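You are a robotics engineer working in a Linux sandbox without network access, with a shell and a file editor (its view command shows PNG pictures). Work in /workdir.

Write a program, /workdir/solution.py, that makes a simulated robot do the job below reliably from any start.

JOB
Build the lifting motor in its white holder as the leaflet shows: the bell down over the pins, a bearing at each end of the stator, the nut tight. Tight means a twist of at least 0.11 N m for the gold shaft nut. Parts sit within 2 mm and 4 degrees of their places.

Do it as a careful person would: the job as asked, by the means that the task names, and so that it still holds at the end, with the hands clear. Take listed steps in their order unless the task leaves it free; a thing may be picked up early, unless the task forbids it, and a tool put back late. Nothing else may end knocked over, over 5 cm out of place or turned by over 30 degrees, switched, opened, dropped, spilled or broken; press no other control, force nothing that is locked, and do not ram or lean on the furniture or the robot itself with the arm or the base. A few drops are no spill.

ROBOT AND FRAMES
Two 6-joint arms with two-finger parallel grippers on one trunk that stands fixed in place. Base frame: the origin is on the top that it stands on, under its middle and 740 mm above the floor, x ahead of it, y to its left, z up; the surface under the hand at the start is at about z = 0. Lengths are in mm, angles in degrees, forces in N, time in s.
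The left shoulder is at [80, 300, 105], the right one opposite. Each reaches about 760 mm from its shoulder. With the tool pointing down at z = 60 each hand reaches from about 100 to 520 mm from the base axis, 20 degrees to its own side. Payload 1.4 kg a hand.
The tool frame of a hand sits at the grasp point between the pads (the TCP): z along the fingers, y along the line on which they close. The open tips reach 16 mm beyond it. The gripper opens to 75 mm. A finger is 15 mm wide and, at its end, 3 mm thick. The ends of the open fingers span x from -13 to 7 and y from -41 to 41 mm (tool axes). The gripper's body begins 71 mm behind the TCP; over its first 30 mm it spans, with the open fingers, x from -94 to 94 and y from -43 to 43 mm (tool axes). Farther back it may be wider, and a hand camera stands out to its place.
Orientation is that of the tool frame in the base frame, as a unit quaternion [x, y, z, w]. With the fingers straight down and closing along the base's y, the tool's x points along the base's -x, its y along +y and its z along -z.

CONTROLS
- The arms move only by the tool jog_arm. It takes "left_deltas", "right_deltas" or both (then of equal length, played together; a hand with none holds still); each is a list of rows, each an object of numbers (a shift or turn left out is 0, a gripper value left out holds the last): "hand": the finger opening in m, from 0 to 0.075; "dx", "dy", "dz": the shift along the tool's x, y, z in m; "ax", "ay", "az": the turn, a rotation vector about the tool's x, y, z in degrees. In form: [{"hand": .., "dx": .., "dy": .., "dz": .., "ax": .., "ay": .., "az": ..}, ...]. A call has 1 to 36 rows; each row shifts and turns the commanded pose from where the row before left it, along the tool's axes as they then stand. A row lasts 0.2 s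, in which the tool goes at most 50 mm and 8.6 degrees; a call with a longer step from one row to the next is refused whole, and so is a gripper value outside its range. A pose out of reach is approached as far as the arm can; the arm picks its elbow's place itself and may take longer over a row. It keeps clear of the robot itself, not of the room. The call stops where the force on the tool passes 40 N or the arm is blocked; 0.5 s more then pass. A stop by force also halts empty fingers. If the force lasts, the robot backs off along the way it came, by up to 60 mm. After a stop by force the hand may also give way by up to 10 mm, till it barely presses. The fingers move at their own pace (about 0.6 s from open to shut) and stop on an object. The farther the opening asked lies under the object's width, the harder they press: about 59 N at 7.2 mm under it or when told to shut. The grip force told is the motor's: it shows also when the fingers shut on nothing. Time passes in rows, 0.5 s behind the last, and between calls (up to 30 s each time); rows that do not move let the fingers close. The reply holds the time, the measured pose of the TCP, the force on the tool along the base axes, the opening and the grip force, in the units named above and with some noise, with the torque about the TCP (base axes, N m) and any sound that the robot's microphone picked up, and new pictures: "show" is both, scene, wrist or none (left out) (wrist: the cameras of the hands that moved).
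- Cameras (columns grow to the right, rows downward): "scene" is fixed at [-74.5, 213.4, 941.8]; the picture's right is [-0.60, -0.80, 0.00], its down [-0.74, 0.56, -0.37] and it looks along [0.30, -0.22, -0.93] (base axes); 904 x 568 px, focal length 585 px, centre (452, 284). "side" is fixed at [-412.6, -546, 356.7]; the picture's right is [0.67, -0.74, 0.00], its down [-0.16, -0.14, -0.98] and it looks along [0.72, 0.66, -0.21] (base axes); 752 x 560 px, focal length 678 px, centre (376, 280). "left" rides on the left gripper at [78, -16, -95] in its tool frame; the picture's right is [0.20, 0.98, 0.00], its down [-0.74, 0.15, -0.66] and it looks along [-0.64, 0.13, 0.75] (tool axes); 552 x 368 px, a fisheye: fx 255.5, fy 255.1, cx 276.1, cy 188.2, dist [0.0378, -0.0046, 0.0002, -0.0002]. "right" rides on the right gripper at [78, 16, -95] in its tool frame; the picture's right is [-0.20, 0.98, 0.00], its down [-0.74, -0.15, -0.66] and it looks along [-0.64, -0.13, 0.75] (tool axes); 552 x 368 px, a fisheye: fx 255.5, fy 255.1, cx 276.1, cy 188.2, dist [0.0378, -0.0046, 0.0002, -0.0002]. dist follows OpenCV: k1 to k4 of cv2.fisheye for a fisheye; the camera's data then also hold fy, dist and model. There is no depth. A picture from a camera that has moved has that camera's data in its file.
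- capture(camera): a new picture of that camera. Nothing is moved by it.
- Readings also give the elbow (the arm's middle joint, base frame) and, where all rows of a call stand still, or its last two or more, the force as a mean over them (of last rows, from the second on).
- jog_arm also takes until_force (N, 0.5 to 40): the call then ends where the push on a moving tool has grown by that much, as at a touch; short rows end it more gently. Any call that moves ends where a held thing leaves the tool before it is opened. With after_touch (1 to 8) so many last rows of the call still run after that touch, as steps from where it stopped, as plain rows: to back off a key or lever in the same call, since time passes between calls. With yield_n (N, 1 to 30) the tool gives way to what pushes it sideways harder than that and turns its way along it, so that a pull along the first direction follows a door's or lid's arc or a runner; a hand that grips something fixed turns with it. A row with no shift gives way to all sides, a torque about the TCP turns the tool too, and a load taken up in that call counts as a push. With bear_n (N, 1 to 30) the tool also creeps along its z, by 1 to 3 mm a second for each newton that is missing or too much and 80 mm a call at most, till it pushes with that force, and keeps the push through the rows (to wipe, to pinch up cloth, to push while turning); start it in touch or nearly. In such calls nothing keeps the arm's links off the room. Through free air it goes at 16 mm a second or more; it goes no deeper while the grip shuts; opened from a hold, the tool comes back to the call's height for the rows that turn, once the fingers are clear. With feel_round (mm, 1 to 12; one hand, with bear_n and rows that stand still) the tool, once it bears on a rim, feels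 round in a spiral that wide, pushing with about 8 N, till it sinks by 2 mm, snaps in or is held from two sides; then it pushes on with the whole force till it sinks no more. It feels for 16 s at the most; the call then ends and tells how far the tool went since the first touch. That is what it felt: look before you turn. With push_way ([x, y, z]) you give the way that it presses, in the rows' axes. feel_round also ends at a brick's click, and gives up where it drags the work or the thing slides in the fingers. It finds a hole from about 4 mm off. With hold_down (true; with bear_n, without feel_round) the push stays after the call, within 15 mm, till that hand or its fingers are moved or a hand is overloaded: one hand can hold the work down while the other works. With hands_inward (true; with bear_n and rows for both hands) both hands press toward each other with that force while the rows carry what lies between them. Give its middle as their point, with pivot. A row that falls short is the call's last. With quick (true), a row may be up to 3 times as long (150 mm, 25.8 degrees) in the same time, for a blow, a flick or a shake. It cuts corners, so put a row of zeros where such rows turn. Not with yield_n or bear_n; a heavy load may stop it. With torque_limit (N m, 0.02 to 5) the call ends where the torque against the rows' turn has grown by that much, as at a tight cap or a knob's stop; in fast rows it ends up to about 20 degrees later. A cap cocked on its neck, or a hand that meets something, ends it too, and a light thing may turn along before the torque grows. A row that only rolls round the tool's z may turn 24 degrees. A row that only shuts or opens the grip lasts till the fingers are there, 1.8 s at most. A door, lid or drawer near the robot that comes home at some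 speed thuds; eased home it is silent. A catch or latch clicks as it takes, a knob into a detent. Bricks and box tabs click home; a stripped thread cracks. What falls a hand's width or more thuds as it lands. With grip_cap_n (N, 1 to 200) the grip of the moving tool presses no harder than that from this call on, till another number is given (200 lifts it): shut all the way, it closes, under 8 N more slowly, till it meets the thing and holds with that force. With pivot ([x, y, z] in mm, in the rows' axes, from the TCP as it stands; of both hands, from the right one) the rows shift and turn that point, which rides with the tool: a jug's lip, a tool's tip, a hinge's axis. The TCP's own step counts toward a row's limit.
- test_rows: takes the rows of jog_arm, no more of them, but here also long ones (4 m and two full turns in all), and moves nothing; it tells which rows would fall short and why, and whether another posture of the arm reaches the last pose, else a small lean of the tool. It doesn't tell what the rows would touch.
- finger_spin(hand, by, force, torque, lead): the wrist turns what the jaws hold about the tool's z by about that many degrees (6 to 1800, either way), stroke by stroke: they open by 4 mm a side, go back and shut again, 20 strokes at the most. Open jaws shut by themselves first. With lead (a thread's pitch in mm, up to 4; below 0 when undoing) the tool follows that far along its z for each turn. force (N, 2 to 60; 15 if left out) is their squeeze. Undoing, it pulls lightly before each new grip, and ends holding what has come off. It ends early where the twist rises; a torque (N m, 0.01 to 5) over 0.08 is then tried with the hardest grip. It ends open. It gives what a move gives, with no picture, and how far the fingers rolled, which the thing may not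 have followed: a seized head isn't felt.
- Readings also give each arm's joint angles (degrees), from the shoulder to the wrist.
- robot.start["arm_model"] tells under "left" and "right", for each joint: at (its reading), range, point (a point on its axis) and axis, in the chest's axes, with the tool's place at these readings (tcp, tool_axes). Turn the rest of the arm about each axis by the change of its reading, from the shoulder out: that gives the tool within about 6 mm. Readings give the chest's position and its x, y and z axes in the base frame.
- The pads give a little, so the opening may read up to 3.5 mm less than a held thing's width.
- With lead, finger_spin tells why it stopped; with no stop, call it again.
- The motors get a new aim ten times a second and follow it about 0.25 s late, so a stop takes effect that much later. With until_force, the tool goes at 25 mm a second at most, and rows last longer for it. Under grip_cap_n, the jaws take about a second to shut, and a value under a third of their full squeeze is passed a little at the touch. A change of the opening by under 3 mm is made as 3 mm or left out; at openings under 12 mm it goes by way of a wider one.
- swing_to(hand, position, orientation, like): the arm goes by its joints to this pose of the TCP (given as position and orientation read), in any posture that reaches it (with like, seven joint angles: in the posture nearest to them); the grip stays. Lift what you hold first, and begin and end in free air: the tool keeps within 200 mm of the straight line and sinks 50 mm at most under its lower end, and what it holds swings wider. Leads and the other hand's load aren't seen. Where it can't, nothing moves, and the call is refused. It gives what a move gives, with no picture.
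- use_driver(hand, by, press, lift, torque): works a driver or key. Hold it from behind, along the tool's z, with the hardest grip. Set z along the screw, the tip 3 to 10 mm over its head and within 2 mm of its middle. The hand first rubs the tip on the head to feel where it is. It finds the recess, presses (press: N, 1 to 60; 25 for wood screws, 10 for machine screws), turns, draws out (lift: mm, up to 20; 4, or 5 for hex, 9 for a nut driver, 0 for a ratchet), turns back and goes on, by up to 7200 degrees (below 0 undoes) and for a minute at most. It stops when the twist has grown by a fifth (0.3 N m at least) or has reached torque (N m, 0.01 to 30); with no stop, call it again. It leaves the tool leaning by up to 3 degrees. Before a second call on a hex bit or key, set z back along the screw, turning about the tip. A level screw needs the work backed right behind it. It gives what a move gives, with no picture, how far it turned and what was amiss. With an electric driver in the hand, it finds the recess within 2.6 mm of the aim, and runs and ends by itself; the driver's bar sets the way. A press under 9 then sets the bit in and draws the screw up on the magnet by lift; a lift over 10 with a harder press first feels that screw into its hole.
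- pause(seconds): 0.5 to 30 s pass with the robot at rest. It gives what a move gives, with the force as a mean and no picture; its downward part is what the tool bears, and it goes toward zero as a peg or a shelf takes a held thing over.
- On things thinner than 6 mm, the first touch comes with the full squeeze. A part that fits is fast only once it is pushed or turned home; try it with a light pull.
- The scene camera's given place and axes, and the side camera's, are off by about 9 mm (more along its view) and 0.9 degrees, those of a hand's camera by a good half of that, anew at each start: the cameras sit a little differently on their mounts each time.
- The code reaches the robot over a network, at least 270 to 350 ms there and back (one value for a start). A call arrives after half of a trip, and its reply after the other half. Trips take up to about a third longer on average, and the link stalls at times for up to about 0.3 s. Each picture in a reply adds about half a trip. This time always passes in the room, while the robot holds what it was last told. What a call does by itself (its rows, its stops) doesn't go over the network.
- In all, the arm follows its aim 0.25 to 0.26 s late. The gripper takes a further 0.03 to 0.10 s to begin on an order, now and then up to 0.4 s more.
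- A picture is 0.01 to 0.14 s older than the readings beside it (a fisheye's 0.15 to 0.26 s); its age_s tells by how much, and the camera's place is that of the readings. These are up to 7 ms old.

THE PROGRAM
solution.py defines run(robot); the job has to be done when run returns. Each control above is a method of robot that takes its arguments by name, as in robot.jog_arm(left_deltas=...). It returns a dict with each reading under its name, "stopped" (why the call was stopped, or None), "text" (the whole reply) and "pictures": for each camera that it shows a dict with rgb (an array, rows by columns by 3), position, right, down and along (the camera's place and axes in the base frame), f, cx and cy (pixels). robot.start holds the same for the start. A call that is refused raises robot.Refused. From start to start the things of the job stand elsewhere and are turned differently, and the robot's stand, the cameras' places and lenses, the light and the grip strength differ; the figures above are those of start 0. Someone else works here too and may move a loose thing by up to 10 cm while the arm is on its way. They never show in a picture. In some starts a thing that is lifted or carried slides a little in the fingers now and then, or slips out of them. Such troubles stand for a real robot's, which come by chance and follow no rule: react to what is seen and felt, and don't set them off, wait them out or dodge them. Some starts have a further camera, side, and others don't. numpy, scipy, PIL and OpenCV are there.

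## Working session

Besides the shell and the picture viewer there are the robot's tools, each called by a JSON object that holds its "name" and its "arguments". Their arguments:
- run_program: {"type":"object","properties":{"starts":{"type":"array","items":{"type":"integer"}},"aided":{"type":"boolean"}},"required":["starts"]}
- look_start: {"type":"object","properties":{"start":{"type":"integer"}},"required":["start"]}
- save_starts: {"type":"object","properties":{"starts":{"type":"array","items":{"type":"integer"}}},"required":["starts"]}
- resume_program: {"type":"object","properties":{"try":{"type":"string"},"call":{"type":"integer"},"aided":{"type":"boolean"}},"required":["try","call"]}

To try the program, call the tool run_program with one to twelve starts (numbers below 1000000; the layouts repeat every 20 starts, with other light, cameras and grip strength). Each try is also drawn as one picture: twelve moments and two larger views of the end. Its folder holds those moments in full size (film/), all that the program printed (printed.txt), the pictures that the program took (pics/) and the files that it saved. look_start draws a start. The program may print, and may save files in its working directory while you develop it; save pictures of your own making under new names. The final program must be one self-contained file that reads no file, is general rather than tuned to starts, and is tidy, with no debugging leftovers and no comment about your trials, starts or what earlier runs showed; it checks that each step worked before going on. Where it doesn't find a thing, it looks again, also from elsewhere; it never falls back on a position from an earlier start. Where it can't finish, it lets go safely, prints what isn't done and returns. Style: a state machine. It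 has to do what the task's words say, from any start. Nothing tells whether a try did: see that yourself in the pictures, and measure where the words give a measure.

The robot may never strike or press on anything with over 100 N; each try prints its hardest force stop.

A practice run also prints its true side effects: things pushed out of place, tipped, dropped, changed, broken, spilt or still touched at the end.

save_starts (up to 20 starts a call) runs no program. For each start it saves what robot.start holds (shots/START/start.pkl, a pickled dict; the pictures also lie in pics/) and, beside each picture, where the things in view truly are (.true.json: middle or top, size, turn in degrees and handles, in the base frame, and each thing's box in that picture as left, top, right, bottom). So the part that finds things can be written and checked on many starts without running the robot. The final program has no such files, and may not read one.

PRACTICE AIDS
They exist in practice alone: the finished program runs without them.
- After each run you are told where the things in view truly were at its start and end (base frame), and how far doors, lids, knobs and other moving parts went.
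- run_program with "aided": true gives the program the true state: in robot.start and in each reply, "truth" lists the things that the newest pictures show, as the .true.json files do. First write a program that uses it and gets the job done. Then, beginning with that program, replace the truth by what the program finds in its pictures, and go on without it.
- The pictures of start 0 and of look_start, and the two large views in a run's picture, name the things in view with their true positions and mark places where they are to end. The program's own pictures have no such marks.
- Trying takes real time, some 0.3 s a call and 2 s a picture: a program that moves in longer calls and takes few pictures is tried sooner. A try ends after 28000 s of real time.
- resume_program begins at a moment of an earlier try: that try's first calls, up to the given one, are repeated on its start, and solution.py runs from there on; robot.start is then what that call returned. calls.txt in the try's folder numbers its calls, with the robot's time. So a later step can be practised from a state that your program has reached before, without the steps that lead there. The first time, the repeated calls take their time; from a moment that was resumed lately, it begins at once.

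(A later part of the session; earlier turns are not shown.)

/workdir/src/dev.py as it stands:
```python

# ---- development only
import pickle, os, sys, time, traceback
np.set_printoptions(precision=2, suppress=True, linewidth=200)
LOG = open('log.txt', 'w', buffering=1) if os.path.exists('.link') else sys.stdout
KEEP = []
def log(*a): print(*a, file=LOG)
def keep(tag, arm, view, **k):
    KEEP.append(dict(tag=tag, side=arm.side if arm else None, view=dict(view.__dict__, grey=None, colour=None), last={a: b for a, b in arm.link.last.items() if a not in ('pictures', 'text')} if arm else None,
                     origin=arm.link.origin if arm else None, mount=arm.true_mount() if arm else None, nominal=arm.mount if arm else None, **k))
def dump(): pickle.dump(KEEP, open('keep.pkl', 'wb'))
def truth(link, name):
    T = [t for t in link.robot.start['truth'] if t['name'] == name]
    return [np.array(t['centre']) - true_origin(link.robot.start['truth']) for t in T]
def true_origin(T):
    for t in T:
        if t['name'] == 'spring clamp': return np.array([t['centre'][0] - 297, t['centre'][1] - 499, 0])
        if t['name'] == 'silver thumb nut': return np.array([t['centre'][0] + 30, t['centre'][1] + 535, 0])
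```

```bash
cd /workdir; cat src/e_hold.py; cat src/c_stray.py
```

```text
# ---------------------------------------------------------------- a part in the fingers

PAD = np.array([0.0, 0.0, 11.0])   # the point of the pads, in the tool's axes, that grips
PAD_TO_TIP = 4.0


def grip_pose(part, yaw, lean, above=0.0):
    """The tool's pose that grips a standing part, or that far above it."""
    R, pad = attitude(yaw, lean), part.foot + part.axis * (part.kind.tips + PAD_TO_TIP)
    return R, at_height(pad, max(pad[2], 1.5 + 0.1 * abs(lean) + PAD_TO_TIP) + above) - R @ PAD


class Hold:
    """Where a gripped part sits, in the axes of the hand's camera."""

    def __init__(self, arm, view, part, lean):
        self.arm, self.kind, self.lean, self.width = arm, part.kind, lean, arm.width()
        self.note(view, part)
        self.biases = []    # how far a free fit lies from the part while it sits still

    def note(self, view, part):
        self.foot, self.axis = (part.foot - view.t) @ view.R, part.axis @ view.R

    def lost(self):
        return self.arm.width() < self.width - 4

    def watch(self, view):
        """The part as this view shows it; a slide in the fingers is noted."""
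        expected = Seen(self.kind, view.t + view.R @ self.foot, view.R @ self.axis)
        still = fit_part(view, expected, (1, 1, 0.02), 0.02)
        moved = np.linalg.norm(still.foot - expected.foot)
        sits_still = moved < 0.7 and still.quality > 0.35
        frame = attitude(yaw_of(view.tool[0]))
        loose = self.kind is not BEARING    # a bearing's size tells too little: it is taken to slide straight down
        start = expected if sits_still else slide_to_edges(view, expected, 14, frame.T[::2] * [[loose], [1]])
        free = fit_part(view, start, (4 if loose else 0.2, 0.3, 8), (0.3, 4 if loose else 0.3, 0.3), frame, expected)
        log('     watch', expected.foot, expected.axis[:2] * 57.3, 'still %.2f %.2f' % (moved, still.quality), 'slid', (free.middle() - expected.middle()) @ view.tool[0], (np.cross(expected.axis, free.axis) @ view.tool[0] * 57.3)[1].round(1), '%.2f' % free.quality, self.arm.force(), self.arm.width())  #D
        keep('watch', self.arm, view, expected=expected.__dict__ | {'kind': self.kind.name})  #D
        if sits_still:
            self.biases.append((free.middle() - expected.middle()) @ view.R)
            return expected
        free.foot -= view.R @ np.median(self.biases or [np.zeros(3)], 0)
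        if free.quality > max(0.45, still.quality + 0.04) and np.linalg.norm(free.foot - expected.foot) > 1.2:
            log('     SLID')  #D
            self.note(view, free)
            return free
        if max(still.quality, free.quality) < 0.25:
            raise Trouble(f"the {self.kind.name} doesn't show upright in the fingers")
        return expected

    def part(self):
        """Where the part is now."""
        (R, p), (Rm, pm) = self.arm.pose(), self.arm.true_mount()
        return Seen(self.kind, p + R @ (pm + Rm @ self.foot), R @ Rm @ self.axis)

    def upright_lean(self):
        """The hand's lean at which the part stands upright."""
        x, _, z = self.arm.true_mount()[0] @ self.axis
        return np.degrees(np.arctan2(-x, -z))

    def pose_for(self, yaw, foot):
        """The tool's pose that holds the part upright with its foot there."""
        Rm, pm = self.arm.true_mount()
        R = attitude(yaw, self.lean)
        R = tip_over(R @ Rm @ self.axis).T @ R
        return R, foot - R @ (pm + Rm @ self.foot)

# ---------------------------------------------------------------- parts that have fallen

# How well a surface goes with a pixel that is plain, red, gold, blue, green or black.
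REDDISH, SPOKES, STEEL = (-1, 1, 0, -1, -1, -0.8), (-0.2, 0.6, 0, -1, -1, 0), (0.1, -0.4, 0, -1, -1, 0.15)
GOLDEN, WINDING, SEAL = (-1, -1, 1, -1, -1, -0.6), (-0.6, -0.3, 1.5, -1, 0, 0.1), (-0.5, -1, -1, 1.5, -1, -0.3)
TEETH, BLACK, RACE = (-0.4, -1, 0.2, -1, 1.5, 0.1), (-0.8, -1, -0.3, -1, -0.5, 0.5), (0.2, -0.4, 0, -1, -1, -0.1)
# A part's rings and tubes, each as (radii, heights, look).
SURFACES = {
    BELL: [(29, (0, 24.5), REDDISH), ((26.5, 29), 24.5, REDDISH), ((0, 9), 0, REDDISH), ((9, 25), 0, SPOKES),
           ((25, 29), 0, REDDISH), (25.2, (4, 24), STEEL), (4, (4, 48), STEEL)],
    STATOR: [(24.8, (3, 13), TEETH), (23, (0, 17), WINDING), ((14, 24), 15, WINDING), ((14, 24), 1, WINDING),
             (22.4, (20, 31), BLACK), ((0, 22.4), 31, BLACK), ((0, 22.4), 20, BLACK), ((0, 14), 0, BLACK)],
    NUT: [(13.3, (7, 16), GOLDEN), ((4, 13.3), 16, GOLDEN), ((4, 13.3), 7, GOLDEN), (7, (0, 7), GOLDEN)],
    BEARING: [(11, (0, 7), RACE), ((5.8, 9.5), 7, SEAL), ((5.8, 9.5), 0, SEAL)]}


def newcomers(before, now, kind, middle, half):
    """Places, best first, where a patch of a part's colour shows that an earlier view hasn't."""
    (old, _), (new, grid) = (view.from_above(view.colour, middle, half, 2, kind.radius / 2) for view in (before, now))
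    changed = np.abs(np.log((new + 0.2) / (old + 0.2))).max(-1) > 0.3
    coloured = colour_mask(new, kind)
    alone = cv2.GaussianBlur(coloured.astype(np.float32), (0, 0), kind.radius * 0.75) < 0.55
    mask = changed & coloured & alone & now.inside(now.project(grid))
    score = cv2.GaussianBlur(mask.astype(np.float32), (0, 0), kind.radius / 4)
    best = (score == cv2.dilate(score, np.ones((int(kind.radius),) * 2))) & (score > 0.15)
    log('   newcomers', grid[best], score[best])  #D
    return [at_height(place, 0) for place in grid[best][np.argsort(-score[best])]]


def hues(colour, kind):
    """The class of each colour: plain, red, gold, blue, green or black."""
    r, g, b = np.moveaxis(colour, -1, 0)
    gold = colour_mask(colour, NUT) if kind is NUT else (r > 1.4 * b + 0.08) & (r > g) & (g < 0.8)
    return np.select([(r > 1.7 * g) & (r > 0.25) & (g < 1.4 * b + 0.03), gold, colour_mask(colour, BEARING),
                      (g > 1.08 * r + 0.01) & (g > 1.06 * b + 0.01), r + g + b < 1.4], [1, 2, 3, 4, 5], 0)


def lowest(kind, feet, axes):
    """Height of a part's lowest point, for each pose."""
    rims = np.array([(np.max(radius), height) for radius, z, _ in SURFACES[kind] for height in np.atleast_1d(z)])
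    up = axes[..., 2:]
    return feet[..., 2] + (rims[:, 1] * up - rims[:, 0] * np.sqrt(1.0001 - up ** 2)).min(-1)


def trace(kind, eye, rays, feet, axes):
    """For trial poses of a part, the surface that each ray meets first; -1 where it meets none."""
    offset, axes = (eye - feet).astype(np.float32), axes.astype(np.float32)
    height, climb = (offset * axes).sum(1, keepdims=True), axes @ rays.T + 1e-6
    a, b = 1.0001 - climb ** 2, offset @ rays.T - height * climb
    nearest = -b / a
    miss = (offset ** 2).sum(1, keepdims=True) - height ** 2 + b * nearest    # squared, from the axis
    first, met = np.full(climb.shape, np.inf, np.float32), np.full(climb.shape, -1)
    for k, (radius, z, _) in enumerate(SURFACES[kind]):
        if np.isscalar(z):
            t = (z - height) / climb
            off = miss + a * (t - nearest) ** 2
            hits = [(t, (off > radius[0] ** 2) & (off < radius[1] ** 2))]
        else:
            half = np.sqrt(np.maximum(radius ** 2 - miss, 0) / a)
            hits = [(t, (half > 0) & (np.abs(height - sum(z) / 2 + t * climb) < (z[1] - z[0]) / 2))
                    for t in (nearest - half, nearest + half)]
        for t, hit in hits:
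            hit &= t < first
            first[hit], met[hit] = t[hit], k
    return met


def fit_stray(views, kind, place, play, rng):
    """A part that lies any way up within play mm of a place, from the colours in several views."""
    looks = np.array([look for _, _, look in SURFACES[kind]] + [[0] * 6])

    def scorer(middle, half, step):
        sights = []
        for view in views:
            scale = view.focal[0] / np.linalg.norm(middle - view.t)
            pixels = view.project(middle) + scale * np.mgrid[-half:half:step, -half:half:step].reshape(2, -1).T
            pixels = pixels[view.inside(pixels, 2)]
            colour = sample(cv2.GaussianBlur(view.colour, (0, 0), 0.7), pixels)
            sights.append((view.t, view.rays(pixels).astype(np.float32), hues(colour, kind)))

        def score(middles, axes):
            met = [(trace(kind, eye, rays, middles - axes * kind.top / 2, axes), hue) for eye, rays, hue in sights]
            return sum(looks[m, hue].sum(1) for m, hue in met), sum(looks.max(1)[m].sum(1) for m, _ in met)

        return score

    def climb(score, middles, axes, spread, keep):
        """Each pose gives way to the best of its near variants; the best poses are kept."""
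        shifts, tips = rng.normal(size=(2, len(middles), 30, 3)) * np.minimum(np.arange(30), 1)[:, None]
        middles, axes = middles[:, None] + spread * kind.radius * shifts, unit(axes[:, None] + 1.5 * spread * tips)
        middles[..., 2] -= np.minimum(lowest(kind, middles - axes * kind.top / 2, axes) + 2, 0)
        scores = np.array([score(*trials)[0] for trials in zip(middles, axes)])
        order = np.argsort(-scores.max(1))[:keep]
        return middles[order, scores[order].argmax(1)], axes[order, scores[order].argmax(1)]

    score = scorer(at_height(place, 25), play + kind.radius + 20, kind.radius / 5)
    middles = at_height(place, 30) + rng.uniform(-1, 1, (200, 3)) * (play, play, 28)
    poses = middles, unit(rng.normal(size=(200, 3)))
    for spread, keep in zip(np.geomspace(10 / kind.radius, 0.08, 8), (70, 50, 40, 30, 24, 20, 16, 12)):
        poses = climb(score, *poses, spread, keep)
    score = scorer(poses[0][0], 1.7 * kind.radius, kind.radius / 13)
    poses = np.tile(poses[0], (2, 1)), np.vstack([poses[1], -poses[1]])
    for spread, keep in zip(np.geomspace(0.1, 0.01, 20), np.geomspace(24, 1, 20).round().astype(int)):
        poses = climb(score, *poses, spread, keep)
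    (got,), (most,), (middle,), (axis,) = *score(*poses), *poses
    if kind is BEARING and axis[2] < 0:     # it is the same either way up
        axis = -axis
    return Seen(kind, middle - axis * kind.top / 2, axis, float(got / (most + 1)))
```

```bash
cd /workdir; cat > /tmp/a.py <<'E'
from load import *
import os
fs=[f for f in sorted(glob.glob('runs/032_start71/pics/*.png'))]
print(len(fs)); print(' '.join(os.path.basename(f)[:-4] for f in fs[85:150]))
E
OMP_NUM_THREADS=1 PYTHONPATH=. python3 /tmp/a.py
```

```text
Traceback (most recent call last):
  File "/tmp/a.py", line 1, in <module>
    from load import *
  File "/workdir/load.py", line 3, in <module>
    exec(compile(open(_f).read(),_f,'exec'))
    ~~~~^^^^^^^^^^^^^^^^^^^^^^^^^^^^^^^^^^^^
  File "/workdir/src/a_geom.py", line 10, in <module>
    import cv2
ModuleNotFoundError: No module named 'cv2'
```

{"name": "run_program", "arguments": {"starts": [71,91,111,84,86,87,88,89]}}

```text
start 71: the program ran to its end; ended at 749 s after 432 calls; force stops 0; side effects: none; picture: runs/033_start71/film.png
truly, at the start (base frame, mm): red motor bell middle [328.0, 6.0, 24.0], turned -36.0 degrees; ball bearing middle [255.0, 190.0, 24.0], turned -89.0 degrees; wound stator middle [248.0, -261.0, 16.0], turned -159.0 degrees; ball bearing middle [257.0, 90.0, 24.0], turned -89.0 degrees; gold shaft nut middle [256.0, 140.0, 28.0], turned 91.0 degrees; leaflet middle [567.0, -209.0, 133.0], turned -73.0 degrees; spring clamp middle [581.0, 389.0, 13.0], turned 125.0 degrees; bearing peg board middle [256.0, 140.0, 13.0], turned -89.0 degrees; green cell middle [334.0, -511.0, 41.0], turned 90.0 degrees; green cell middle [334.0, -557.0, 41.0], turned 90.0 degrees; wooden cell rack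 middle [334.0, -580.0, 15.0], turned -90.0 degrees; green cell middle [334.0, -603.0, 41.0], turned 90.0 degrees; green cell middle [334.0, -649.0, 41.0], turned 90.0 degrees; silver thumb nut middle [254.0, -645.0, 8.0], turned 90.0 degrees
truly, at the end (base frame, mm): red motor bell middle [284.0, -110.0, 32.0], turned -44.0 degrees; ball bearing middle [284.0, -110.0, 19.0], turned -119.0 degrees; wound stator middle [284.0, -110.0, 31.0], turned -106.0 degrees; ball bearing middle [284.0, -110.0, 43.0], turned -46.0 degrees; gold shaft nut middle [284.0, -110.0, 56.0], turned -18.0 degrees; green cell middle [334.0, -511.0, 41.0], turned 90.0 degrees; green cell middle [334.0, -557.0, 41.0], turned 90.0 degrees; bearing peg board middle [256.0, 140.0, 13.0], turned -89.0 degrees; wooden cell rack middle [334.0, -580.0, 15.0], turned -90.0 degrees; green cell middle [334.0, -603.0, 41.0], turned 90.0 degrees; silver thumb nut middle [254.0, -645.0, 8.0], turned 90.0 degrees; green cell middle [334.0, -649.0, 41.0], turned 90.0 degrees; spring clamp middle [581.0, 389.0, 13.0], turned 125.0 degrees; white pack shell middle [299.0, -780.0, 49.0], turned -90.0 degrees; leaflet middle [567.0, -209.0, 133.0], turned -73.0 degrees
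The nut takes a twist of 0.24 N m.
The motor is built and the nut is tight.

start 91: the program ran to its end; ended at 712 s after 400 calls; force stops 0; side effects: none; picture: runs/033_start91/film.png
truly, at the start (base frame, mm): red motor bell middle [328.0, 6.0, 24.0], turned -36.0 degrees; ball bearing middle [255.0, 190.0, 24.0], turned -89.0 degrees; wound stator middle [248.0, -261.0, 16.0], turned -159.0 degrees; ball bearing middle [257.0, 90.0, 24.0], turned -89.0 degrees; gold shaft nut middle [256.0, 140.0, 28.0], turned 91.0 degrees; leaflet middle [567.0, -209.0, 133.0], turned -73.0 degrees; spring clamp middle [581.0, 389.0, 13.0], turned 125.0 degrees; bearing peg board middle [256.0, 140.0, 13.0], turned -89.0 degrees; green cell middle [334.0, -511.0, 41.0], turned 90.0 degrees; green cell middle [334.0, -557.0, 41.0], turned 90.0 degrees; wooden cell rack middle [334.0, -580.0, 15.0], turned -90.0 degrees; green cell middle [334.0, -603.0, 41.0], turned 90.0 degrees; green cell middle [334.0, -649.0, 41.0], turned 90.0 degrees; silver thumb nut middle [254.0, -645.0, 8.0], turned 90.0 degrees
truly, at the end (base frame, mm): red motor bell middle [284.0, -110.0, 32.0], turned -44.0 degrees; ball bearing middle [284.0, -110.0, 19.0], turned -141.0 degrees; wound stator middle [284.0, -110.0, 31.0], turned -147.0 degrees; ball bearing middle [284.0, -110.0, 43.0], turned -45.0 degrees; gold shaft nut middle [284.0, -110.0, 56.0], turned 67.0 degrees; green cell middle [334.0, -511.0, 41.0], turned 90.0 degrees; green cell middle [334.0, -557.0, 41.0], turned 90.0 degrees; bearing peg board middle [256.0, 140.0, 13.0], turned -89.0 degrees; wooden cell rack middle [334.0, -580.0, 15.0], turned -90.0 degrees; green cell middle [334.0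, -603.0, 41.0], turned 90.0 degrees; silver thumb nut middle [254.0, -645.0, 8.0], turned 90.0 degrees; green cell middle [334.0, -649.0, 41.0], turned 90.0 degrees; white pack shell middle [299.0, -780.0, 49.0], turned -90.0 degrees
The nut takes a twist of 0.26 N m.
The motor is built and the nut is tight.

start 111: the program ran to its end; ended at 1169 s after 624 calls; force stops 0; side effects: none; picture: runs/033_start111/film.png
truly, at the start (base frame, mm): red motor bell middle [328.0, 6.0, 24.0], turned -36.0 degrees; ball bearing middle [255.0, 190.0, 24.0], turned -89.0 degrees; wound stator middle [248.0, -261.0, 16.0], turned -159.0 degrees; ball bearing middle [257.0, 90.0, 24.0], turned -89.0 degrees; gold shaft nut middle [256.0, 140.0, 28.0], turned 91.0 degrees; leaflet middle [567.0, -209.0, 133.0], turned -73.0 degrees; spring clamp middle [581.0, 389.0, 13.0], turned 125.0 degrees; bearing peg board middle [256.0, 140.0, 13.0], turned -89.0 degrees; green cell middle [334.0, -511.0, 41.0], turned 90.0 degrees; green cell middle [334.0, -557.0, 41.0], turned 90.0 degrees; wooden cell rack middle [334.0, -580.0, 15.0], turned -90.0 degrees; green cell middle [334.0, -603.0, 41.0], turned 90.0 degrees; green cell middle [334.0, -649.0, 41.0], turned 90.0 degrees; silver thumb nut middle [254.0, -645.0, 8.0], turned 90.0 degrees
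truly, at the end (base frame, mm): red motor bell middle [284.0, -110.0, 32.0], turned -44.0 degrees; ball bearing middle [284.0, -110.0, 19.0], turned -119.0 degrees; wound stator middle [283.0, -110.0, 31.0], turned 153.0 degrees; ball bearing middle [284.0, -110.0, 43.0], turned -47.0 degrees; gold shaft nut middle [284.0, -110.0, 56.0], turned 45.0 degrees; green cell middle [334.0, -511.0, 41.0], turned 90.0 degrees; green cell middle [334.0, -557.0, 41.0], turned 90.0 degrees; bearing peg board middle [256.0, 140.0, 13.0], turned -89.0 degrees; wooden cell rack middle [334.0, -580.0, 15.0], turned -90.0 degrees; green cell middle [334.0, -603.0, 41.0], turned 90.0 degrees; silver thumb nut middle [254.0, -645.0, 8.0], turned 90.0 degrees; green cell middle [334.0, -649.0, 41.0], turned 90.0 degrees; spring clamp middle [581.0, 389.0, 13.0], turned 125.0 degrees; white pack shell middle [299.0, -780.0, 49.0], turned -90.0 degrees; leaflet middle [567.0, -209.0, 133.0], turned -73.0 degrees
carry: the stator slipped out of the fingers
set_down: the stator slipped out of the fingers
set_down: the stator slipped out of the fingers
set_down: the stator slipped out of the fingers
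The nut takes a twist of 0.23 N m.
The motor is built and the nut is tight.

start 84: the program ran to its end; ended at 740 s after 407 calls; force stops 0; side effects: none; picture: runs/033_start84/film.png
truly, at the start (base frame, mm): red motor bell middle [262.0, 63.0, 24.0], turned 8.0 degrees; ball bearing middle [319.0, 258.0, 24.0], turned -122.0 degrees; wound stator middle [160.0, -202.0, 16.0], turned -153.0 degrees; ball bearing middle [265.0, 174.0, 24.0], turned -122.0 degrees; gold shaft nut middle [292.0, 216.0, 28.0], turned 58.0 degrees; bearing peg board middle [292.0, 216.0, 13.0], turned -122.0 degrees; green cell middle [334.0, -461.0, 41.0], turned 90.0 degrees; green cell middle [334.0, -507.0, 41.0], turned 90.0 degrees; leaflet middle [561.0, -100.0, 133.0], turned -91.0 degrees; spring clamp middle [581.0, 439.0, 13.0], turned 125.0 degrees; wooden cell rack middle [334.0, -530.0, 15.0], turned -90.0 degrees; green cell middle [334.0, -553.0, 41.0], turned 90.0 degrees; green cell middle [334.0, -599.0, 41.0], turned 90.0 degrees; silver thumb nut middle [254.0, -595.0, 8.0], turned 90.0 degrees
truly, at the end (base frame, mm): red motor bell middle [284.0, -60.0, 32.0], turned -104.0 degrees; ball bearing middle [284.0, -60.0, 19.0], turned 90.0 degrees; wound stator middle [284.0, -60.0, 31.0], turned -112.0 degrees; ball bearing middle [284.0, -60.0, 43.0], turned 106.0 degrees; gold shaft nut middle [284.0, -60.0, 56.0], turned 54.0 degrees; green cell middle [334.0, -461.0, 41.0], turned 90.0 degrees; green cell middle [334.0, -507.0, 41.0], turned 90.0 degrees; green cell middle [334.0, -553.0, 41.0], turned 90.0 degrees; wooden cell rack middle [334.0, -530.0, 15.0], turned -90.0 degrees; silver thumb nut middle [254.0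, -595.0, 8.0], turned 90.0 degrees; bearing peg board middle [292.0, 216.0, 13.0], turned -122.0 degrees; green cell middle [334.0, -599.0, 41.0], turned 90.0 degrees; white pack shell middle [299.0, -730.0, 49.0], turned -90.0 degrees; spring clamp middle [581.0, 439.0, 13.0], turned 125.0 degrees
The nut takes a twist of 0.39 N m.
The motor is built and the nut is tight.

start 86: the program ran to its end; ended at 764 s after 438 calls; force stops 0; side effects: none; picture: runs/033_start86/film.png
truly, at the start (base frame, mm): red motor bell middle [121.0, -88.0, 24.0], turned -59.0 degrees; ball bearing middle [386.0, 183.0, 24.0], turned -109.0 degrees; wound stator middle [392.0, -254.0, 16.0], turned -138.0 degrees; ball bearing middle [355.0, 88.0, 24.0], turned -109.0 degrees; gold shaft nut middle [371.0, 135.0, 28.0], turned 71.0 degrees; bearing peg board middle [371.0, 135.0, 13.0], turned -109.0 degrees; spring clamp middle [581.0, 389.0, 13.0], turned 125.0 degrees; green cell middle [334.0, -511.0, 41.0], turned 90.0 degrees; leaflet middle [583.0, -120.0, 133.0], turned -96.0 degrees; green cell middle [334.0, -557.0, 41.0], turned 90.0 degrees; wooden cell rack middle [334.0, -580.0, 15.0], turned -90.0 degrees; green cell middle [334.0, -603.0, 41.0], turned 90.0 degrees
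truly, at the end (base frame, mm): red motor bell middle [284.0, -110.0, 32.0], turned -104.0 degrees; ball bearing middle [284.0, -110.0, 19.0], turned -165.0 degrees; wound stator middle [283.0, -110.0, 31.0], turned 178.0 degrees; ball bearing middle [284.0, -110.0, 43.0], turned -150.0 degrees; gold shaft nut middle [284.0, -110.0, 56.0], turned 74.0 degrees; green cell middle [334.0, -511.0, 41.0], turned 90.0 degrees; green cell middle [334.0, -557.0, 41.0], turned 90.0 degrees; wooden cell rack middle [334.0, -580.0, 15.0], turned -90.0 degrees; green cell middle [334.0, -603.0, 41.0], turned 90.0 degrees; bearing peg board middle [370.0, 136.0, 13.0], turned -108.0 degrees; silver thumb nut middle [254.0, -645.0, 8.0], turned 90.0 degrees; green cell middle [334.0, -649.0, 41.0], turned 90.0 degrees; spring clamp middle [581.0, 389.0, 13.0], turned 125.0 degrees; white pack shell middle [299.0, -780.0, 49.0], turned -90.0 degrees
The nut takes a twist of 0.37 N m.
The motor is built and the nut is tight.

start 87: the program ran to its end; ended at 727 s after 402 calls; force stops 0; side effects: none; picture: runs/033_start87/film.png
truly, at the start (base frame, mm): red motor bell middle [198.0, -22.0, 24.0], turned -55.0 degrees; ball bearing middle [263.0, 216.0, 24.0], turned -68.0 degrees; wound stator middle [311.0, -303.0, 16.0], turned 137.0 degrees; ball bearing middle [301.0, 124.0, 24.0], turned -68.0 degrees; gold shaft nut middle [282.0, 170.0, 28.0], turned 112.0 degrees; bearing peg board middle [282.0, 170.0, 13.0], turned -68.0 degrees; leaflet middle [545.0, -119.0, 133.0], turned -89.0 degrees; spring clamp middle [581.0, 389.0, 13.0], turned 125.0 degrees; green cell middle [334.0, -511.0, 41.0], turned 90.0 degrees; green cell middle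 [334.0, -557.0, 41.0], turned 90.0 degrees; wooden cell rack middle [334.0, -580.0, 15.0], turned -90.0 degrees; green cell middle [334.0, -603.0, 41.0], turned 90.0 degrees; green cell middle [334.0, -649.0, 41.0], turned 90.0 degrees; silver thumb nut middle [254.0, -645.0, 8.0], turned 90.0 degrees
truly, at the end (base frame, mm): red motor bell middle [284.0, -110.0, 32.0], turned -104.0 degrees; ball bearing middle [284.0, -110.0, 19.0], turned -84.0 degrees; wound stator middle [283.0, -110.0, 31.0], turned 161.0 degrees; ball bearing middle [284.0, -110.0, 43.0], turned -108.0 degrees; gold shaft nut middle [284.0, -110.0, 56.0], turned 71.0 degrees; green cell middle [334.0, -511.0, 41.0], turned 90.0 degrees; bearing peg board middle [282.0, 170.0, 13.0], turned -68.0 degrees; green cell middle [334.0, -557.0, 41.0], turned 90.0 degrees; wooden cell rack middle [334.0, -580.0, 15.0], turned -90.0 degrees; green cell middle [334.0, -603.0, 41.0], turned 90.0 degrees; green cell middle [334.0, -649.0, 41.0], turned 90.0 degrees; spring clamp middle [581.0, 389.0, 13.0], turned 125.0 degrees
carry: the bell slipped out of the fingers
The nut takes a twist of 0.23 N m.
The motor is built and the nut is tight.

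start 88: the program ran to its end; ended at 767 s after 453 calls; force stops 0; side effects: none; picture: runs/033_start88/film.png
truly, at the start (base frame, mm): red motor bell middle [242.0, 40.0, 24.0], turned 52.0 degrees; ball bearing middle [337.0, 200.0, 24.0], turned -88.0 degrees; wound stator middle [219.0, -209.0, 16.0], turned -13.0 degrees; ball bearing middle [340.0, 100.0, 24.0], turned -88.0 degrees; gold shaft nut middle [339.0, 150.0, 28.0], turned 92.0 degrees; bearing peg board middle [339.0, 150.0, 13.0], turned -88.0 degrees; spring clamp middle [581.0, 389.0, 13.0], turned 125.0 degrees; leaflet middle [550.0, -113.0, 133.0], turned -93.0 degrees; green cell middle [334.0, -511.0, 41.0], turned 90.0 degrees; green cell middle [334.0, -557.0, 41.0], turned 90.0 degrees; wooden cell rack middle [334.0, -580.0, 15.0], turned -90.0 degrees; green cell middle [334.0, -603.0, 41.0], turned 90.0 degrees; green cell middle [334.0, -649.0, 41.0], turned 90.0 degrees; silver thumb nut middle [254.0, -645.0, 8.0], turned 90.0 degrees
truly, at the end (base frame, mm): red motor bell middle [284.0, -110.0, 32.0], turned 16.0 degrees; ball bearing middle [284.0, -110.0, 19.0], turned -146.0 degrees; wound stator middle [284.0, -110.0, 31.0], turned 24.0 degrees; ball bearing middle [284.0, -110.0, 43.0], turned -125.0 degrees; gold shaft nut middle [284.0, -110.0, 56.0], turned 50.0 degrees; green cell middle [334.0, -511.0, 41.0], turned 90.0 degrees; green cell middle [334.0, -557.0, 41.0], turned 90.0 degrees; bearing peg board middle [338.0, 150.0, 13.0], turned -88.0 degrees; wooden cell rack middle [334.0, -580.0, 15.0], turned -90.0 degrees; green cell middle [334.0, -603.0, 41.0], turned 90.0 degrees; green cell middle [334.0, -649.0, 41.0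], turned 90.0 degrees; spring clamp middle [581.0, 389.0, 13.0], turned 125.0 degrees
The nut takes a twist of 0.23 N m.
The motor is built and the nut is tight.

start 89: the program ran to its end; ended at 755 s after 409 calls; force stops 0; side effects: none; picture: runs/033_start89/film.png
truly, at the start (base frame, mm): red motor bell middle [197.0, -14.0, 24.0], turned 141.0 degrees; ball bearing middle [326.0, 132.0, 24.0], turned -106.0 degrees; wound stator middle [223.0, -278.0, 16.0], turned 103.0 degrees; ball bearing middle [298.0, 36.0, 24.0], turned -106.0 degrees; gold shaft nut middle [312.0, 84.0, 28.0], turned 74.0 degrees; leaflet middle [608.0, -286.0, 133.0], turned -98.0 degrees; spring clamp middle [581.0, 339.0, 13.0], turned 125.0 degrees; bearing peg board middle [312.0, 84.0, 13.0], turned -106.0 degrees; green cell middle [334.0, -561.0, 41.0], turned 90.0 degrees; green cell middle [334.0, -607.0, 41.0], turned 90.0 degrees; wooden cell rack middle [334.0, -630.0, 15.0], turned -90.0 degrees; green cell middle [334.0, -653.0, 41.0], turned 90.0 degrees; green cell middle [334.0, -699.0, 41.0], turned 90.0 degrees; silver thumb nut middle [254.0, -695.0, 8.0], turned 90.0 degrees
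truly, at the end (base frame, mm): red motor bell middle [284.0, -160.0, 32.0], turned 76.0 degrees; ball bearing middle [284.0, -160.0, 19.0], turned -150.0 degrees; wound stator middle [284.0, -160.0, 31.0], turned 108.0 degrees; ball bearing middle [284.0, -160.0, 43.0], turned -71.0 degrees; gold shaft nut middle [284.0, -160.0, 56.0], turned -3.0 degrees; green cell middle [334.0, -561.0, 41.0], turned 90.0 degrees; green cell middle [334.0, -607.0, 41.0], turned 90.0 degrees; bearing peg board middle [312.0, 84.0, 13.0], turned -106.0 degrees; wooden cell rack middle [334.0, -630.0, 15.0], turned -90.0 degrees; green cell middle [334.0, -653.0, 41.0], turned 90.0 degrees; silver thumb nut middle [254.0, -695.0, 8.0], turned 90.0 degrees; green cell middle [334.0, -699.0, 41.0], turned 90.0 degrees; spring clamp middle [581.0, 339.0, 13.0], turned 125.0 degrees; white pack shell middle [299.0, -830.0, 49.0], turned -90.0 degrees; leaflet middle [608.0, -286.0, 133.0], turned -98.0 degrees
The nut takes a twist of 0.37 N m.
The motor is built and the nut is tight.
```

```bash
cd /workdir; cat > t71.py <<'E'
from load import *
import os
fs=[f for f in sorted(glob.glob('runs/032_start71/pics/*.png'))]
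print(len(fs)); print(' '.join(os.path.basename(f)[:-4] for f in fs[85:150]))
E
OMP_NUM_THREADS=1 python3 t71.py; grep -n -A25 "set_down [0-9]" runs/033_start71/log.txt | head -60
```

```text
241
287_right 289_scene 294_left 298_left 303_left 304_left 305_left 307_left 310_left 317_scene 321_right 323_scene 324_scene 331_right 332_right 333_right 334_right 335_right 339_right 342_right 344_right 350_scene 354_right 357_right 360_right 371_right 376_right 377_right 378_right 380_right 383_right 387_right 388_right 389_right 391_right 392_right 393_right 394_right 398_right 403_right 406_scene 413_right 414_right 415_right 416_right 417_right 420_right 424_right 426_right 431_right 433_scene 440_right 441_right 442_right 443_right 444_right 447_right 450_right 453_right 456_right 465_scene 472_right 473_right 474_right 475_right
340: 359.1 set_down 235
341-   set_down [  0. 102.   0.] -0.011047896666415253 -0.011047896666415253
342-        lock False 274 0.93 4.1 1.7
343-   put_down 91.85192801161753 [-0.5  1.8 -1.2]
344-   put_down 72.77326235011263 [-1.2  1.3 -1.4]
345-   put_down 70.56186902857539 [-0.6  1.   0.3]
346- 373.1 find 243
347-   found [(array([ 6.7, 99.6, 20. ]), 0.68), (array([  1. , 102.8,  -0. ]), 0.75)]
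348- 378.1 plan 245
349-   plan right lean 0 yaw 0.0 [-0.18 -0.37 54.4 ]
350- 378.1 approach 247
351-        lock False 231 0.90 0.5 0.3
352-   found [(array([ -0.4, 103.7,  -0. ]), 0.66)]
353- 386.8 grip 249
354-        settle [ -0.6    3.72 -47.59] [ 0.23 -0.24  0.41] [53.6 32.1 71.7 75.4 91.5 -3.7] [-1.63 -2.44 -0.81]
355-        settle [-2.49 -2.34 -2.02] [-0.35  0.36 -0.27] [54.1 33.6 79.5 65.3 91.7 -3.7] [0.5 1.  0.7]
356-        lock False 164 0.82 0.4 0.2
357-   pre [ -0.52 103.45  -0.01] 0.75 [ 0.45 -0.9  -1.8 ] True
358-        settle [ -0.45   0.9  -14.2 ] [ 0.37  0.02 -0.11] [54.1 33.6 80.5 65.1 91.7 -3.7] [-2.5 -4.6 -0.5]
359-        settle [-1.56  0.56 -3.37] [-0.16  0.26  0.04] [53.9 33.7 82.7 62.1 91.6 -3.7] [1.7 2.8 0.8]
360-        lock False 152 0.83 0.6 0.2
361-   pre [ -0.41 103.43  -0.01] 0.6964285714285714 [-0.03 -0.68 -0.47] True
362-        lock False 140 0.80 0.2 0.0
363-   gripped [  0.09 103.57  -0.02] 0.6071428571428571 25.5 [ -0.28 103.41  20.4 ]
364-     watch [  0.09 103.57  -0.02] [-0.01  0.04] still 0.03 0.62 slid [-0.23 -0.01  0.86] -2.8 0.66 [0.7  0.13 0.24] 25.5
365- 395.0 lift 256
```

```bash
cd /workdir; for d in runs/03[013]_*/ runs/02[5-7]_*/; do grep -H "put_down [0-9-]" $d/log.txt 2>/dev/null| sed -e 's/runs\///; s/\/*log.txt://' | awk '{printf "%s %s %.0f [%s %s %s %s]\n",$1,$2,$3,$4,$5,$6,$7}'; done | awk '{if($1!=p){printf "\n%s:",$1;p=$1}; printf " %s",$3}'; echo; cat src/d_arm.py
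```

```text
030_start44: 93 11 -1
030_start46: 93 89 89
030_start47: 93 87 83
030_start48: 71 12 -1 68 15 -1 93 91 91
030_start49: 92 90 88
030_start51: 93 91 89
030_start53: 94 92 91
031_start64: 90 13 -1
031_start66: 92 12 -0
031_start67: 93 87 84
033_start111: 73 12 11 82 13 -2 67 16 2 92 89 90
033_start71: 92 73 71
033_start84: 92 11 -1
033_start86: 90 73 70
033_start87: 93 91 90
033_start88: 93 84 80
033_start89: 92 90 91
033_start91: 93 84 83
027_start33: 92 82 79

# ---------------------------------------------------------------- an arm that calibrates itself

JOINTS = [0, 1, 3, 4, 5, 6]
# Unknowns of an arm: six joint offsets, shift of its foot, turn and shift of its camera.
SPREAD = np.array([0.6, 0.6, 1.0, 3, 2, 2, 20, 20, 4, 0.6, 0.6, 0.6, 5, 5, 7])
# Balls (x, y, z, radius) in the tool's axes round the fingers, the body, the wrist, the camera.
HAND = np.array([(-5, 38, 4, 14), (-5, -38, 4, 14), (-20, 32, -30, 30), (-20, -32, -30, 30),
                 (-45, 0, -75, 74), (-45, 0, -160, 50), (85, 0, -105, 35)], float)


class Arm:
    def __init__(self, link, side):
        self.link, self.side = link, side
        self.outward = 1 if side == "left" else -1
        start = link.robot.start
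        model = start["arm_model"][side]
        chest = np.array(start["chest axes"], float).T
        self.axes = unit(np.array(model["axis"], float)[JOINTS]) @ chest.T
        self.points = np.array(model["point"])[JOINTS] @ chest.T + start["chest position"]
        self.zero = np.array(model["at"])[JOINTS]
        self.limits = np.array(model["range"])[JOINTS]
        self.rest = self.reading()
        camera = View(start["pictures"][side])
        self.mount = self.rest[0].T @ camera.R, self.rest[0].T @ (camera.t - self.rest[1])
        self.errors = np.zeros(len(SPREAD))
        self.looks, self.view = [], camera
        self.finger_views = []
        self.hold = None
        self.rest_error = np.eye(3), np.zeros(3)

    # -- readings and model

    def reading(self):
        last = self.link.last
        return (Rotation.from_quat(last[self.side + "_orientation"]).as_matrix(),
                np.array(last[self.side + "_position"], float))

    def angles(self):
        return np.array(self.link.last[self.side + "_joint angles"])[JOINTS]

    def width(self):
        return self.link.last[self.side + "_gripper_width"]

    def force(self):
        last = self.link.last
        return np.array(last.get(self.side + "_mean force", last[self.side + "_ft_force"]))

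    def twist(self):
        """The torque against a clockwise turn."""
        return self.link.last[self.side + "_ft_torque"][2]

    def foot(self):
        return at_height(self.points[0] - self.link.origin, 0)

    def chain(self, angles):
        """Joint axes, points on them and the tool's pose, as they are read at these angles."""
        R, t, axes, points = np.eye(3), np.zeros(3), [], []
        for axis, point, Q in zip(self.axes, self.points, turn(self.axes * (angles - self.zero)[:, None])):
            axes.append(R @ axis)
            points.append(R @ point + t)
            R, t = R @ Q, t + R @ (point - Q @ point)
        return np.array(axes), np.array(points), (R @ self.rest[0], R @ self.rest[1] + t)

    def solve(self, pose, angles):
        """Joint angles at which the tool is read at this pose, and whether they get there."""
        for _ in range(25):
            axes, points, (R, p) = self.chain(angles)
            miss = np.r_[3 * turn_of(pose[0] @ R.T), pose[1] - p]
            if np.abs(miss).max() < 0.02:
                return wrap(angles), True
            J = np.vstack([3 * axes.T, np.radians(np.cross(axes, p - points)).T])
            step = np.linalg.solve(J.T @ J + 0.003 * np.eye(6), J.T @ miss)
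            angles = angles + step * min(1.0, 20 / np.abs(step).max())
        return angles, False

    def bent(self, pose, axes, points, errors):
        """The true pose, in the work frame, of a pose that is read on this chain."""
        R, p = pose
        for Q, point in zip(turn(axes * errors[:6, None])[::-1], points[::-1]):
            R, p = Q @ R, point + Q @ (p - point)
        return R, p + errors[6:9] - self.link.origin

    def true_mount(self, errors=None):
        errors = self.errors if errors is None else errors
        return self.mount[0] @ turn(errors[9:12]), self.mount[1] + self.mount[0] @ errors[12:]

    def true_pose(self, pose, angles):
        R, p = self.bent(pose, *self.chain(angles)[:2], self.errors)
        return self.rest_error[0] @ R, p + self.rest_error[1]

    def pose(self):
        """Best knowledge of the tool's true pose."""
        return self.true_pose(self.reading(), self.angles())

    def to_read(self, R, p, spare=0.0):
        """The reading that goes with a true pose; None if it is out of reach."""
        pose, angles = (R, p + self.link.origin), self.angles()
        for _ in range(4):
            angles, reached = self.solve(pose, angles)
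            Rt, pt = self.true_pose(pose, angles)
            pose = R @ Rt.T @ pose[0], pose[1] + p - pt
        inside = (angles > self.limits[:, 0] + spare).all() and (angles < self.limits[:, 1] - spare).all()
        return pose if reached and inside else None

    # -- looking

    def look_misses(self, look, errors):
        R, p = self.bent(look["read"], look["axes"], look["points"], errors)
        Rm, pm = self.true_mount(errors)
        return np.r_[turn_of(look["R"] @ (R @ Rm).T), look["t"] - (p + R @ pm)]

    def calibrate(self):
        looks = self.looks[:-12][::3] + self.looks[-12:]

        def misses(errors):
            rows = [look["weight"] @ self.look_misses(look, errors) for look in looks]
            rows += [finger_misses(seen, *self.true_mount(errors)) for seen in self.finger_views]
            return np.concatenate(rows + [errors / SPREAD])

        self.errors = least_squares(misses, self.errors, x_scale=SPREAD, max_nfev=6).x

    def look(self, picture=None):
        """A picture of the hand's camera with its true pose; the arm's model learns from it."""
        self.view = view = View(picture or self.link.picture(self.side), self.view.mat_colour)
        read = view.R @ self.mount[0].T, self.reading()[1]
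        axes, points, _ = self.chain(self.angles())
        Rm, pm = self.true_mount()
        R, p = self.true_pose(read, self.angles())
        view.R, view.t = R @ Rm, p + R @ pm
        information = self.lock(view)
        view.locked = information is not None
        if not view.locked:
            view.R, view.t = R @ Rm, p + R @ pm
            view.tool = R, p
            return view
        slack = np.diag([0.12, 0.12, 0.15, 0.5, 0.5, 0.5]) ** 2
        doubt = np.linalg.inv(information + 1e-4 * np.eye(6))
        look = dict(read=read, axes=axes, points=points, R=view.R, t=view.t,
                    weight=np.linalg.cholesky(np.linalg.inv(slack + doubt)).T)
        if self.looks and np.abs(points - self.looks[-1]["points"]).max() < 12:
            self.looks.pop()
        self.looks.append(look)
        self.calibrate()
        left = doubt @ np.linalg.solve(slack + doubt, self.look_misses(look, self.errors))
        view.R, view.t = turn(-left[:3]) @ view.R, view.t - left[3:]
        Rm, pm = self.true_mount()
        view.tool = view.R @ Rm.T, view.t - view.R @ Rm.T @ pm
        R, p = self.bent(self.reading(), axes, points, self.errors)
        self.rest_error = view.tool[0] @ R.T, view.tool[1] - p
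        return view

    def lock(self, view):
        """Sets the view's pose by the mat; the first few views have to show the holder's ring, too."""
        view.hidden = self.link.leaflet.hides(view, MAT_POINTS)
        if len(self.looks) < 3:
            information = lock_from_holder(view, (70 if not self.looks else 25,) * 2, self.link.rng)
            ring = fit_part(view, Seen(RING, np.zeros(3)), (2, 2, 0.1), 0.1)
            return information if ring.quality > 0.5 and apart(ring.foot, (0, 0)) < 1 else None
        R, t = view.R, view.t
        for searching in (False, True):
            view.R, view.t = R, t
            if searching:
                search_mat(view, at_height(t, 0), (1, 1, 1, 4, 4, 3), self.link.rng)
            count, share, information = lock_on_mat(view)
            log('        lock', searching, count, '%.2f %.1f %.1f' % (share, np.linalg.norm(view.t - t), np.linalg.norm(turn_of(view.R @ R.T))))  #D
            if count > 40 and share > 0.55 and np.linalg.norm(view.t - t) < 15:
                return information
        return None

    # -- finding a way

    def polar(self, R, p):
        """A pose as reach and bearing from the arm's foot, height, yaw from that bearing, lean."""
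        bearing = heading(p - self.foot())
        return np.array([apart(p, self.foot()), bearing, p[2],
                         wrap(yaw_of(R) - bearing), np.degrees(np.arcsin(-R[2, 0]))])

    def from_polar(self, reach, bearing, z, yaw=0.0, lean=0.0):
        return attitude(bearing + yaw, lean), self.foot() + reach * toward(bearing) + z * UP

    def room(self, R, p):
        """The hand's clearance from the leaflet, the trunk and the arm's own foot."""
        centres, radii = p + HAND[:, :3] @ R.T, HAND[:, 3]
        leaflet = self.link.leaflet.distance(centres) if self.link.leaflet else np.inf
        posts = [np.linalg.norm(centres - np.clip(centres, foot, foot + height * UP), axis=1) - 50
                 for foot, height in ((-self.link.origin, 1000), (self.foot(), 160))]
        return np.array([(distance - radii).min() for distance in (leaflet, *posts)])

    def crowding(self, poses):
        return max(np.clip((40, 20, 25) - self.room(*pose), 0, None) ** 2 @ (1.5, 1, 1) for pose in poses) / 100

    def way(self, end):
        """Poses along the least crowded of several arcs from here to a pose."""
        a, b = self.polar(*self.pose()), self.polar(*end)
        count = int(max(np.linalg.norm(end[1] - self.pose()[1]) / 50, abs(b - a)[3] / 20)) + 1
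        arcs = [[self.from_polar(*(a + (b - a) * s - (inward * np.sin(np.pi * s), 0, 0, 0, 0)))
                 for s in np.arange(1, count) / count] + [end] for inward in (0, 30, -40, 60, 90, 120)]
        return min(arcs, key=lambda arc: self.crowding(arc[:-1] or arc))

    def can_reach(self, poses):
        """Whether the hand gets to these poses in turn, with room and joint travel to spare."""
        if any(self.room(*pose)[0] < 5 or self.to_read(*pose, spare=4) is None for pose in poses):
            return False
        R, p = poses[-1]
        around = [(R, p + 6 * toward(angle) - 4 * UP) for angle in (0, 90, 180, 270)]
        rows = self.rows(self.way(poses[0]) + poses[1:] + around, whole=True)
        return "short" not in self.link.call("test_rows", **{self.side + "_deltas": rows})["text"]

    # -- moving

    def rows(self, poses, pace=30.0, whole=False):
        """Rows that take the commanded pose as far as from the present reading through true poses."""
        rows, start = [], self.reading()
        for pose in poses:
            end = self.to_read(*pose)
            if end is None:
                if pose is poses[-1] and not whole:
                    raise Trouble(f"the {self.side} hand can't reach {np.round(pose[1])}")
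                continue
            spin, shift = turn_of(start[0].T @ end[0]), end[1] - start[1]
            n = 1 if whole else int(max(np.linalg.norm(shift) / pace, np.linalg.norm(spin) / 7)) + 1
            rows += [row((start[0] @ turn(spin * i / n)).T @ shift / n, spin / n) for i in range(n)]
            start = end
        return rows

    def jog(self, rows, look=False, **options):
        """Plays rows; with look, it returns a view from where they end."""
        rows = rows + [{}] * 2 * look
        for first in range(0, len(rows), 36):
            last = look and first + 36 >= len(rows)
            reply = self.link.call("jog_arm", **{self.side + "_deltas": rows[first:first + 36]},
                                   **options, **({"show": "wrist"} if last else {}))
            if self.hold and self.hold.lost():
                raise Trouble(f"the {self.hold.kind.name} slipped out of the fingers")
            if reply["stopped"]:
                if "until_force" in options or ("torque_limit" in options and "torque" in reply["stopped"]):
                    break
                raise Trouble(f"the {self.side} hand was {reply['stopped']}")
        return self.look(reply["pictures"].get(self.side)) if look else reply

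    def move(self, R, p, pace=15.0, look=False):
        """Goes straight to a true pose."""
        return self.jog(self.rows([(R, p)], pace), look)

    def travel(self, R, p, look=False):
        return self.jog(self.rows(self.way((R, p))), look)

    def shift(self, vector, pace=4.0, look=False, **options):
        """Moves the commanded pose, whether or not the tool can follow."""
        n = int(np.linalg.norm(vector) / pace) + 1
        return self.jog([row(vector @ self.pose()[0] / n)] * n, look, **options)

    def settle(self, R, p, within=0.6):
        """Works against the joints' friction till the tool rests at a pose."""
        for _ in range(12):
            Rn, pn = self.pose()
            if self.force()[2] > 16:
                raise Trouble(f"the {self.side} hand bears on something")
            miss, spin = p - pn, turn_of(R @ Rn.T)
            if np.hypot(*miss[:2]) < within and abs(miss[2]) < 0.5 + within and np.linalg.norm(spin) < 1:
                return
            log('        settle', miss, spin, self.angles(), self.force())  #D
            gain = 1.0 if np.linalg.norm(miss) > 6 else 0.7
            self.move(turn(gain * spin) @ Rn, pn + gain * miss)
        if np.linalg.norm(p - self.pose()[1]) > 4:
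            raise Trouble(f"the {self.side} hand doesn't get to {np.round(p)}")

    def rise(self, z):
        """Goes straight up to a height."""
        for _ in range(2):
            if self.pose()[1][2] < z - 4:
                self.shift((z + 1 - self.pose()[1][2]) * UP, 6)

    def stir(self, radius):
        """Moves the commanded pose twice round a small level circle."""
        step = np.radians(30) * radius
        self.jog([row(step * toward(angle) @ self.pose()[0]) for angle in range(0, 720, 30)])

    def open(self, width):
        before, width = self.width(), min(width, 75.0)
        if abs(before - width) > 2:
            self.jog([{"hand": width / 1000}])
            if self.width() < width - 5:
                self.jog([{"hand": before / 1000}])
                raise Trouble(f"the {self.side} hand's fingers don't open")

    def lead(self):
        """How far the command may lie beyond a touch for a light push: a long arm is softer."""
        return float(np.clip(6 * (apart(self.pose()[1], self.foot()) / 400) ** 2, 3.5, 7))


def row(shift, spin=(0, 0, 0)):
    return dict(zip(("dx", "dy", "dz", "ax", "ay", "az"), map(float, (*np.divide(shift, 1000), *spin))))


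class Trouble(Exception):
    """A step did not work."""


class Link:
    """The robot, its newest readings, and the work frame's place in the base frame."""

    def __init__(self, robot):
        self.robot, self.last = robot, robot.start
        self.origin, self.leaflet = np.zeros(3), None
        self.rng = np.random.default_rng(0)
        self.calls = 0  #D

    def call(self, name, **arguments):
        self.calls += 1  #D
        try:
            reply = getattr(self.robot, name)(**arguments)
        except self.robot.Refused as refusal:
            raise Trouble(f"{name} was refused: {refusal}") from refusal
        if "left_position" in reply:
            self.last = reply
        return reply

    def picture(self, camera):
        return self.call("capture", camera=camera)["pictures"][camera]
```

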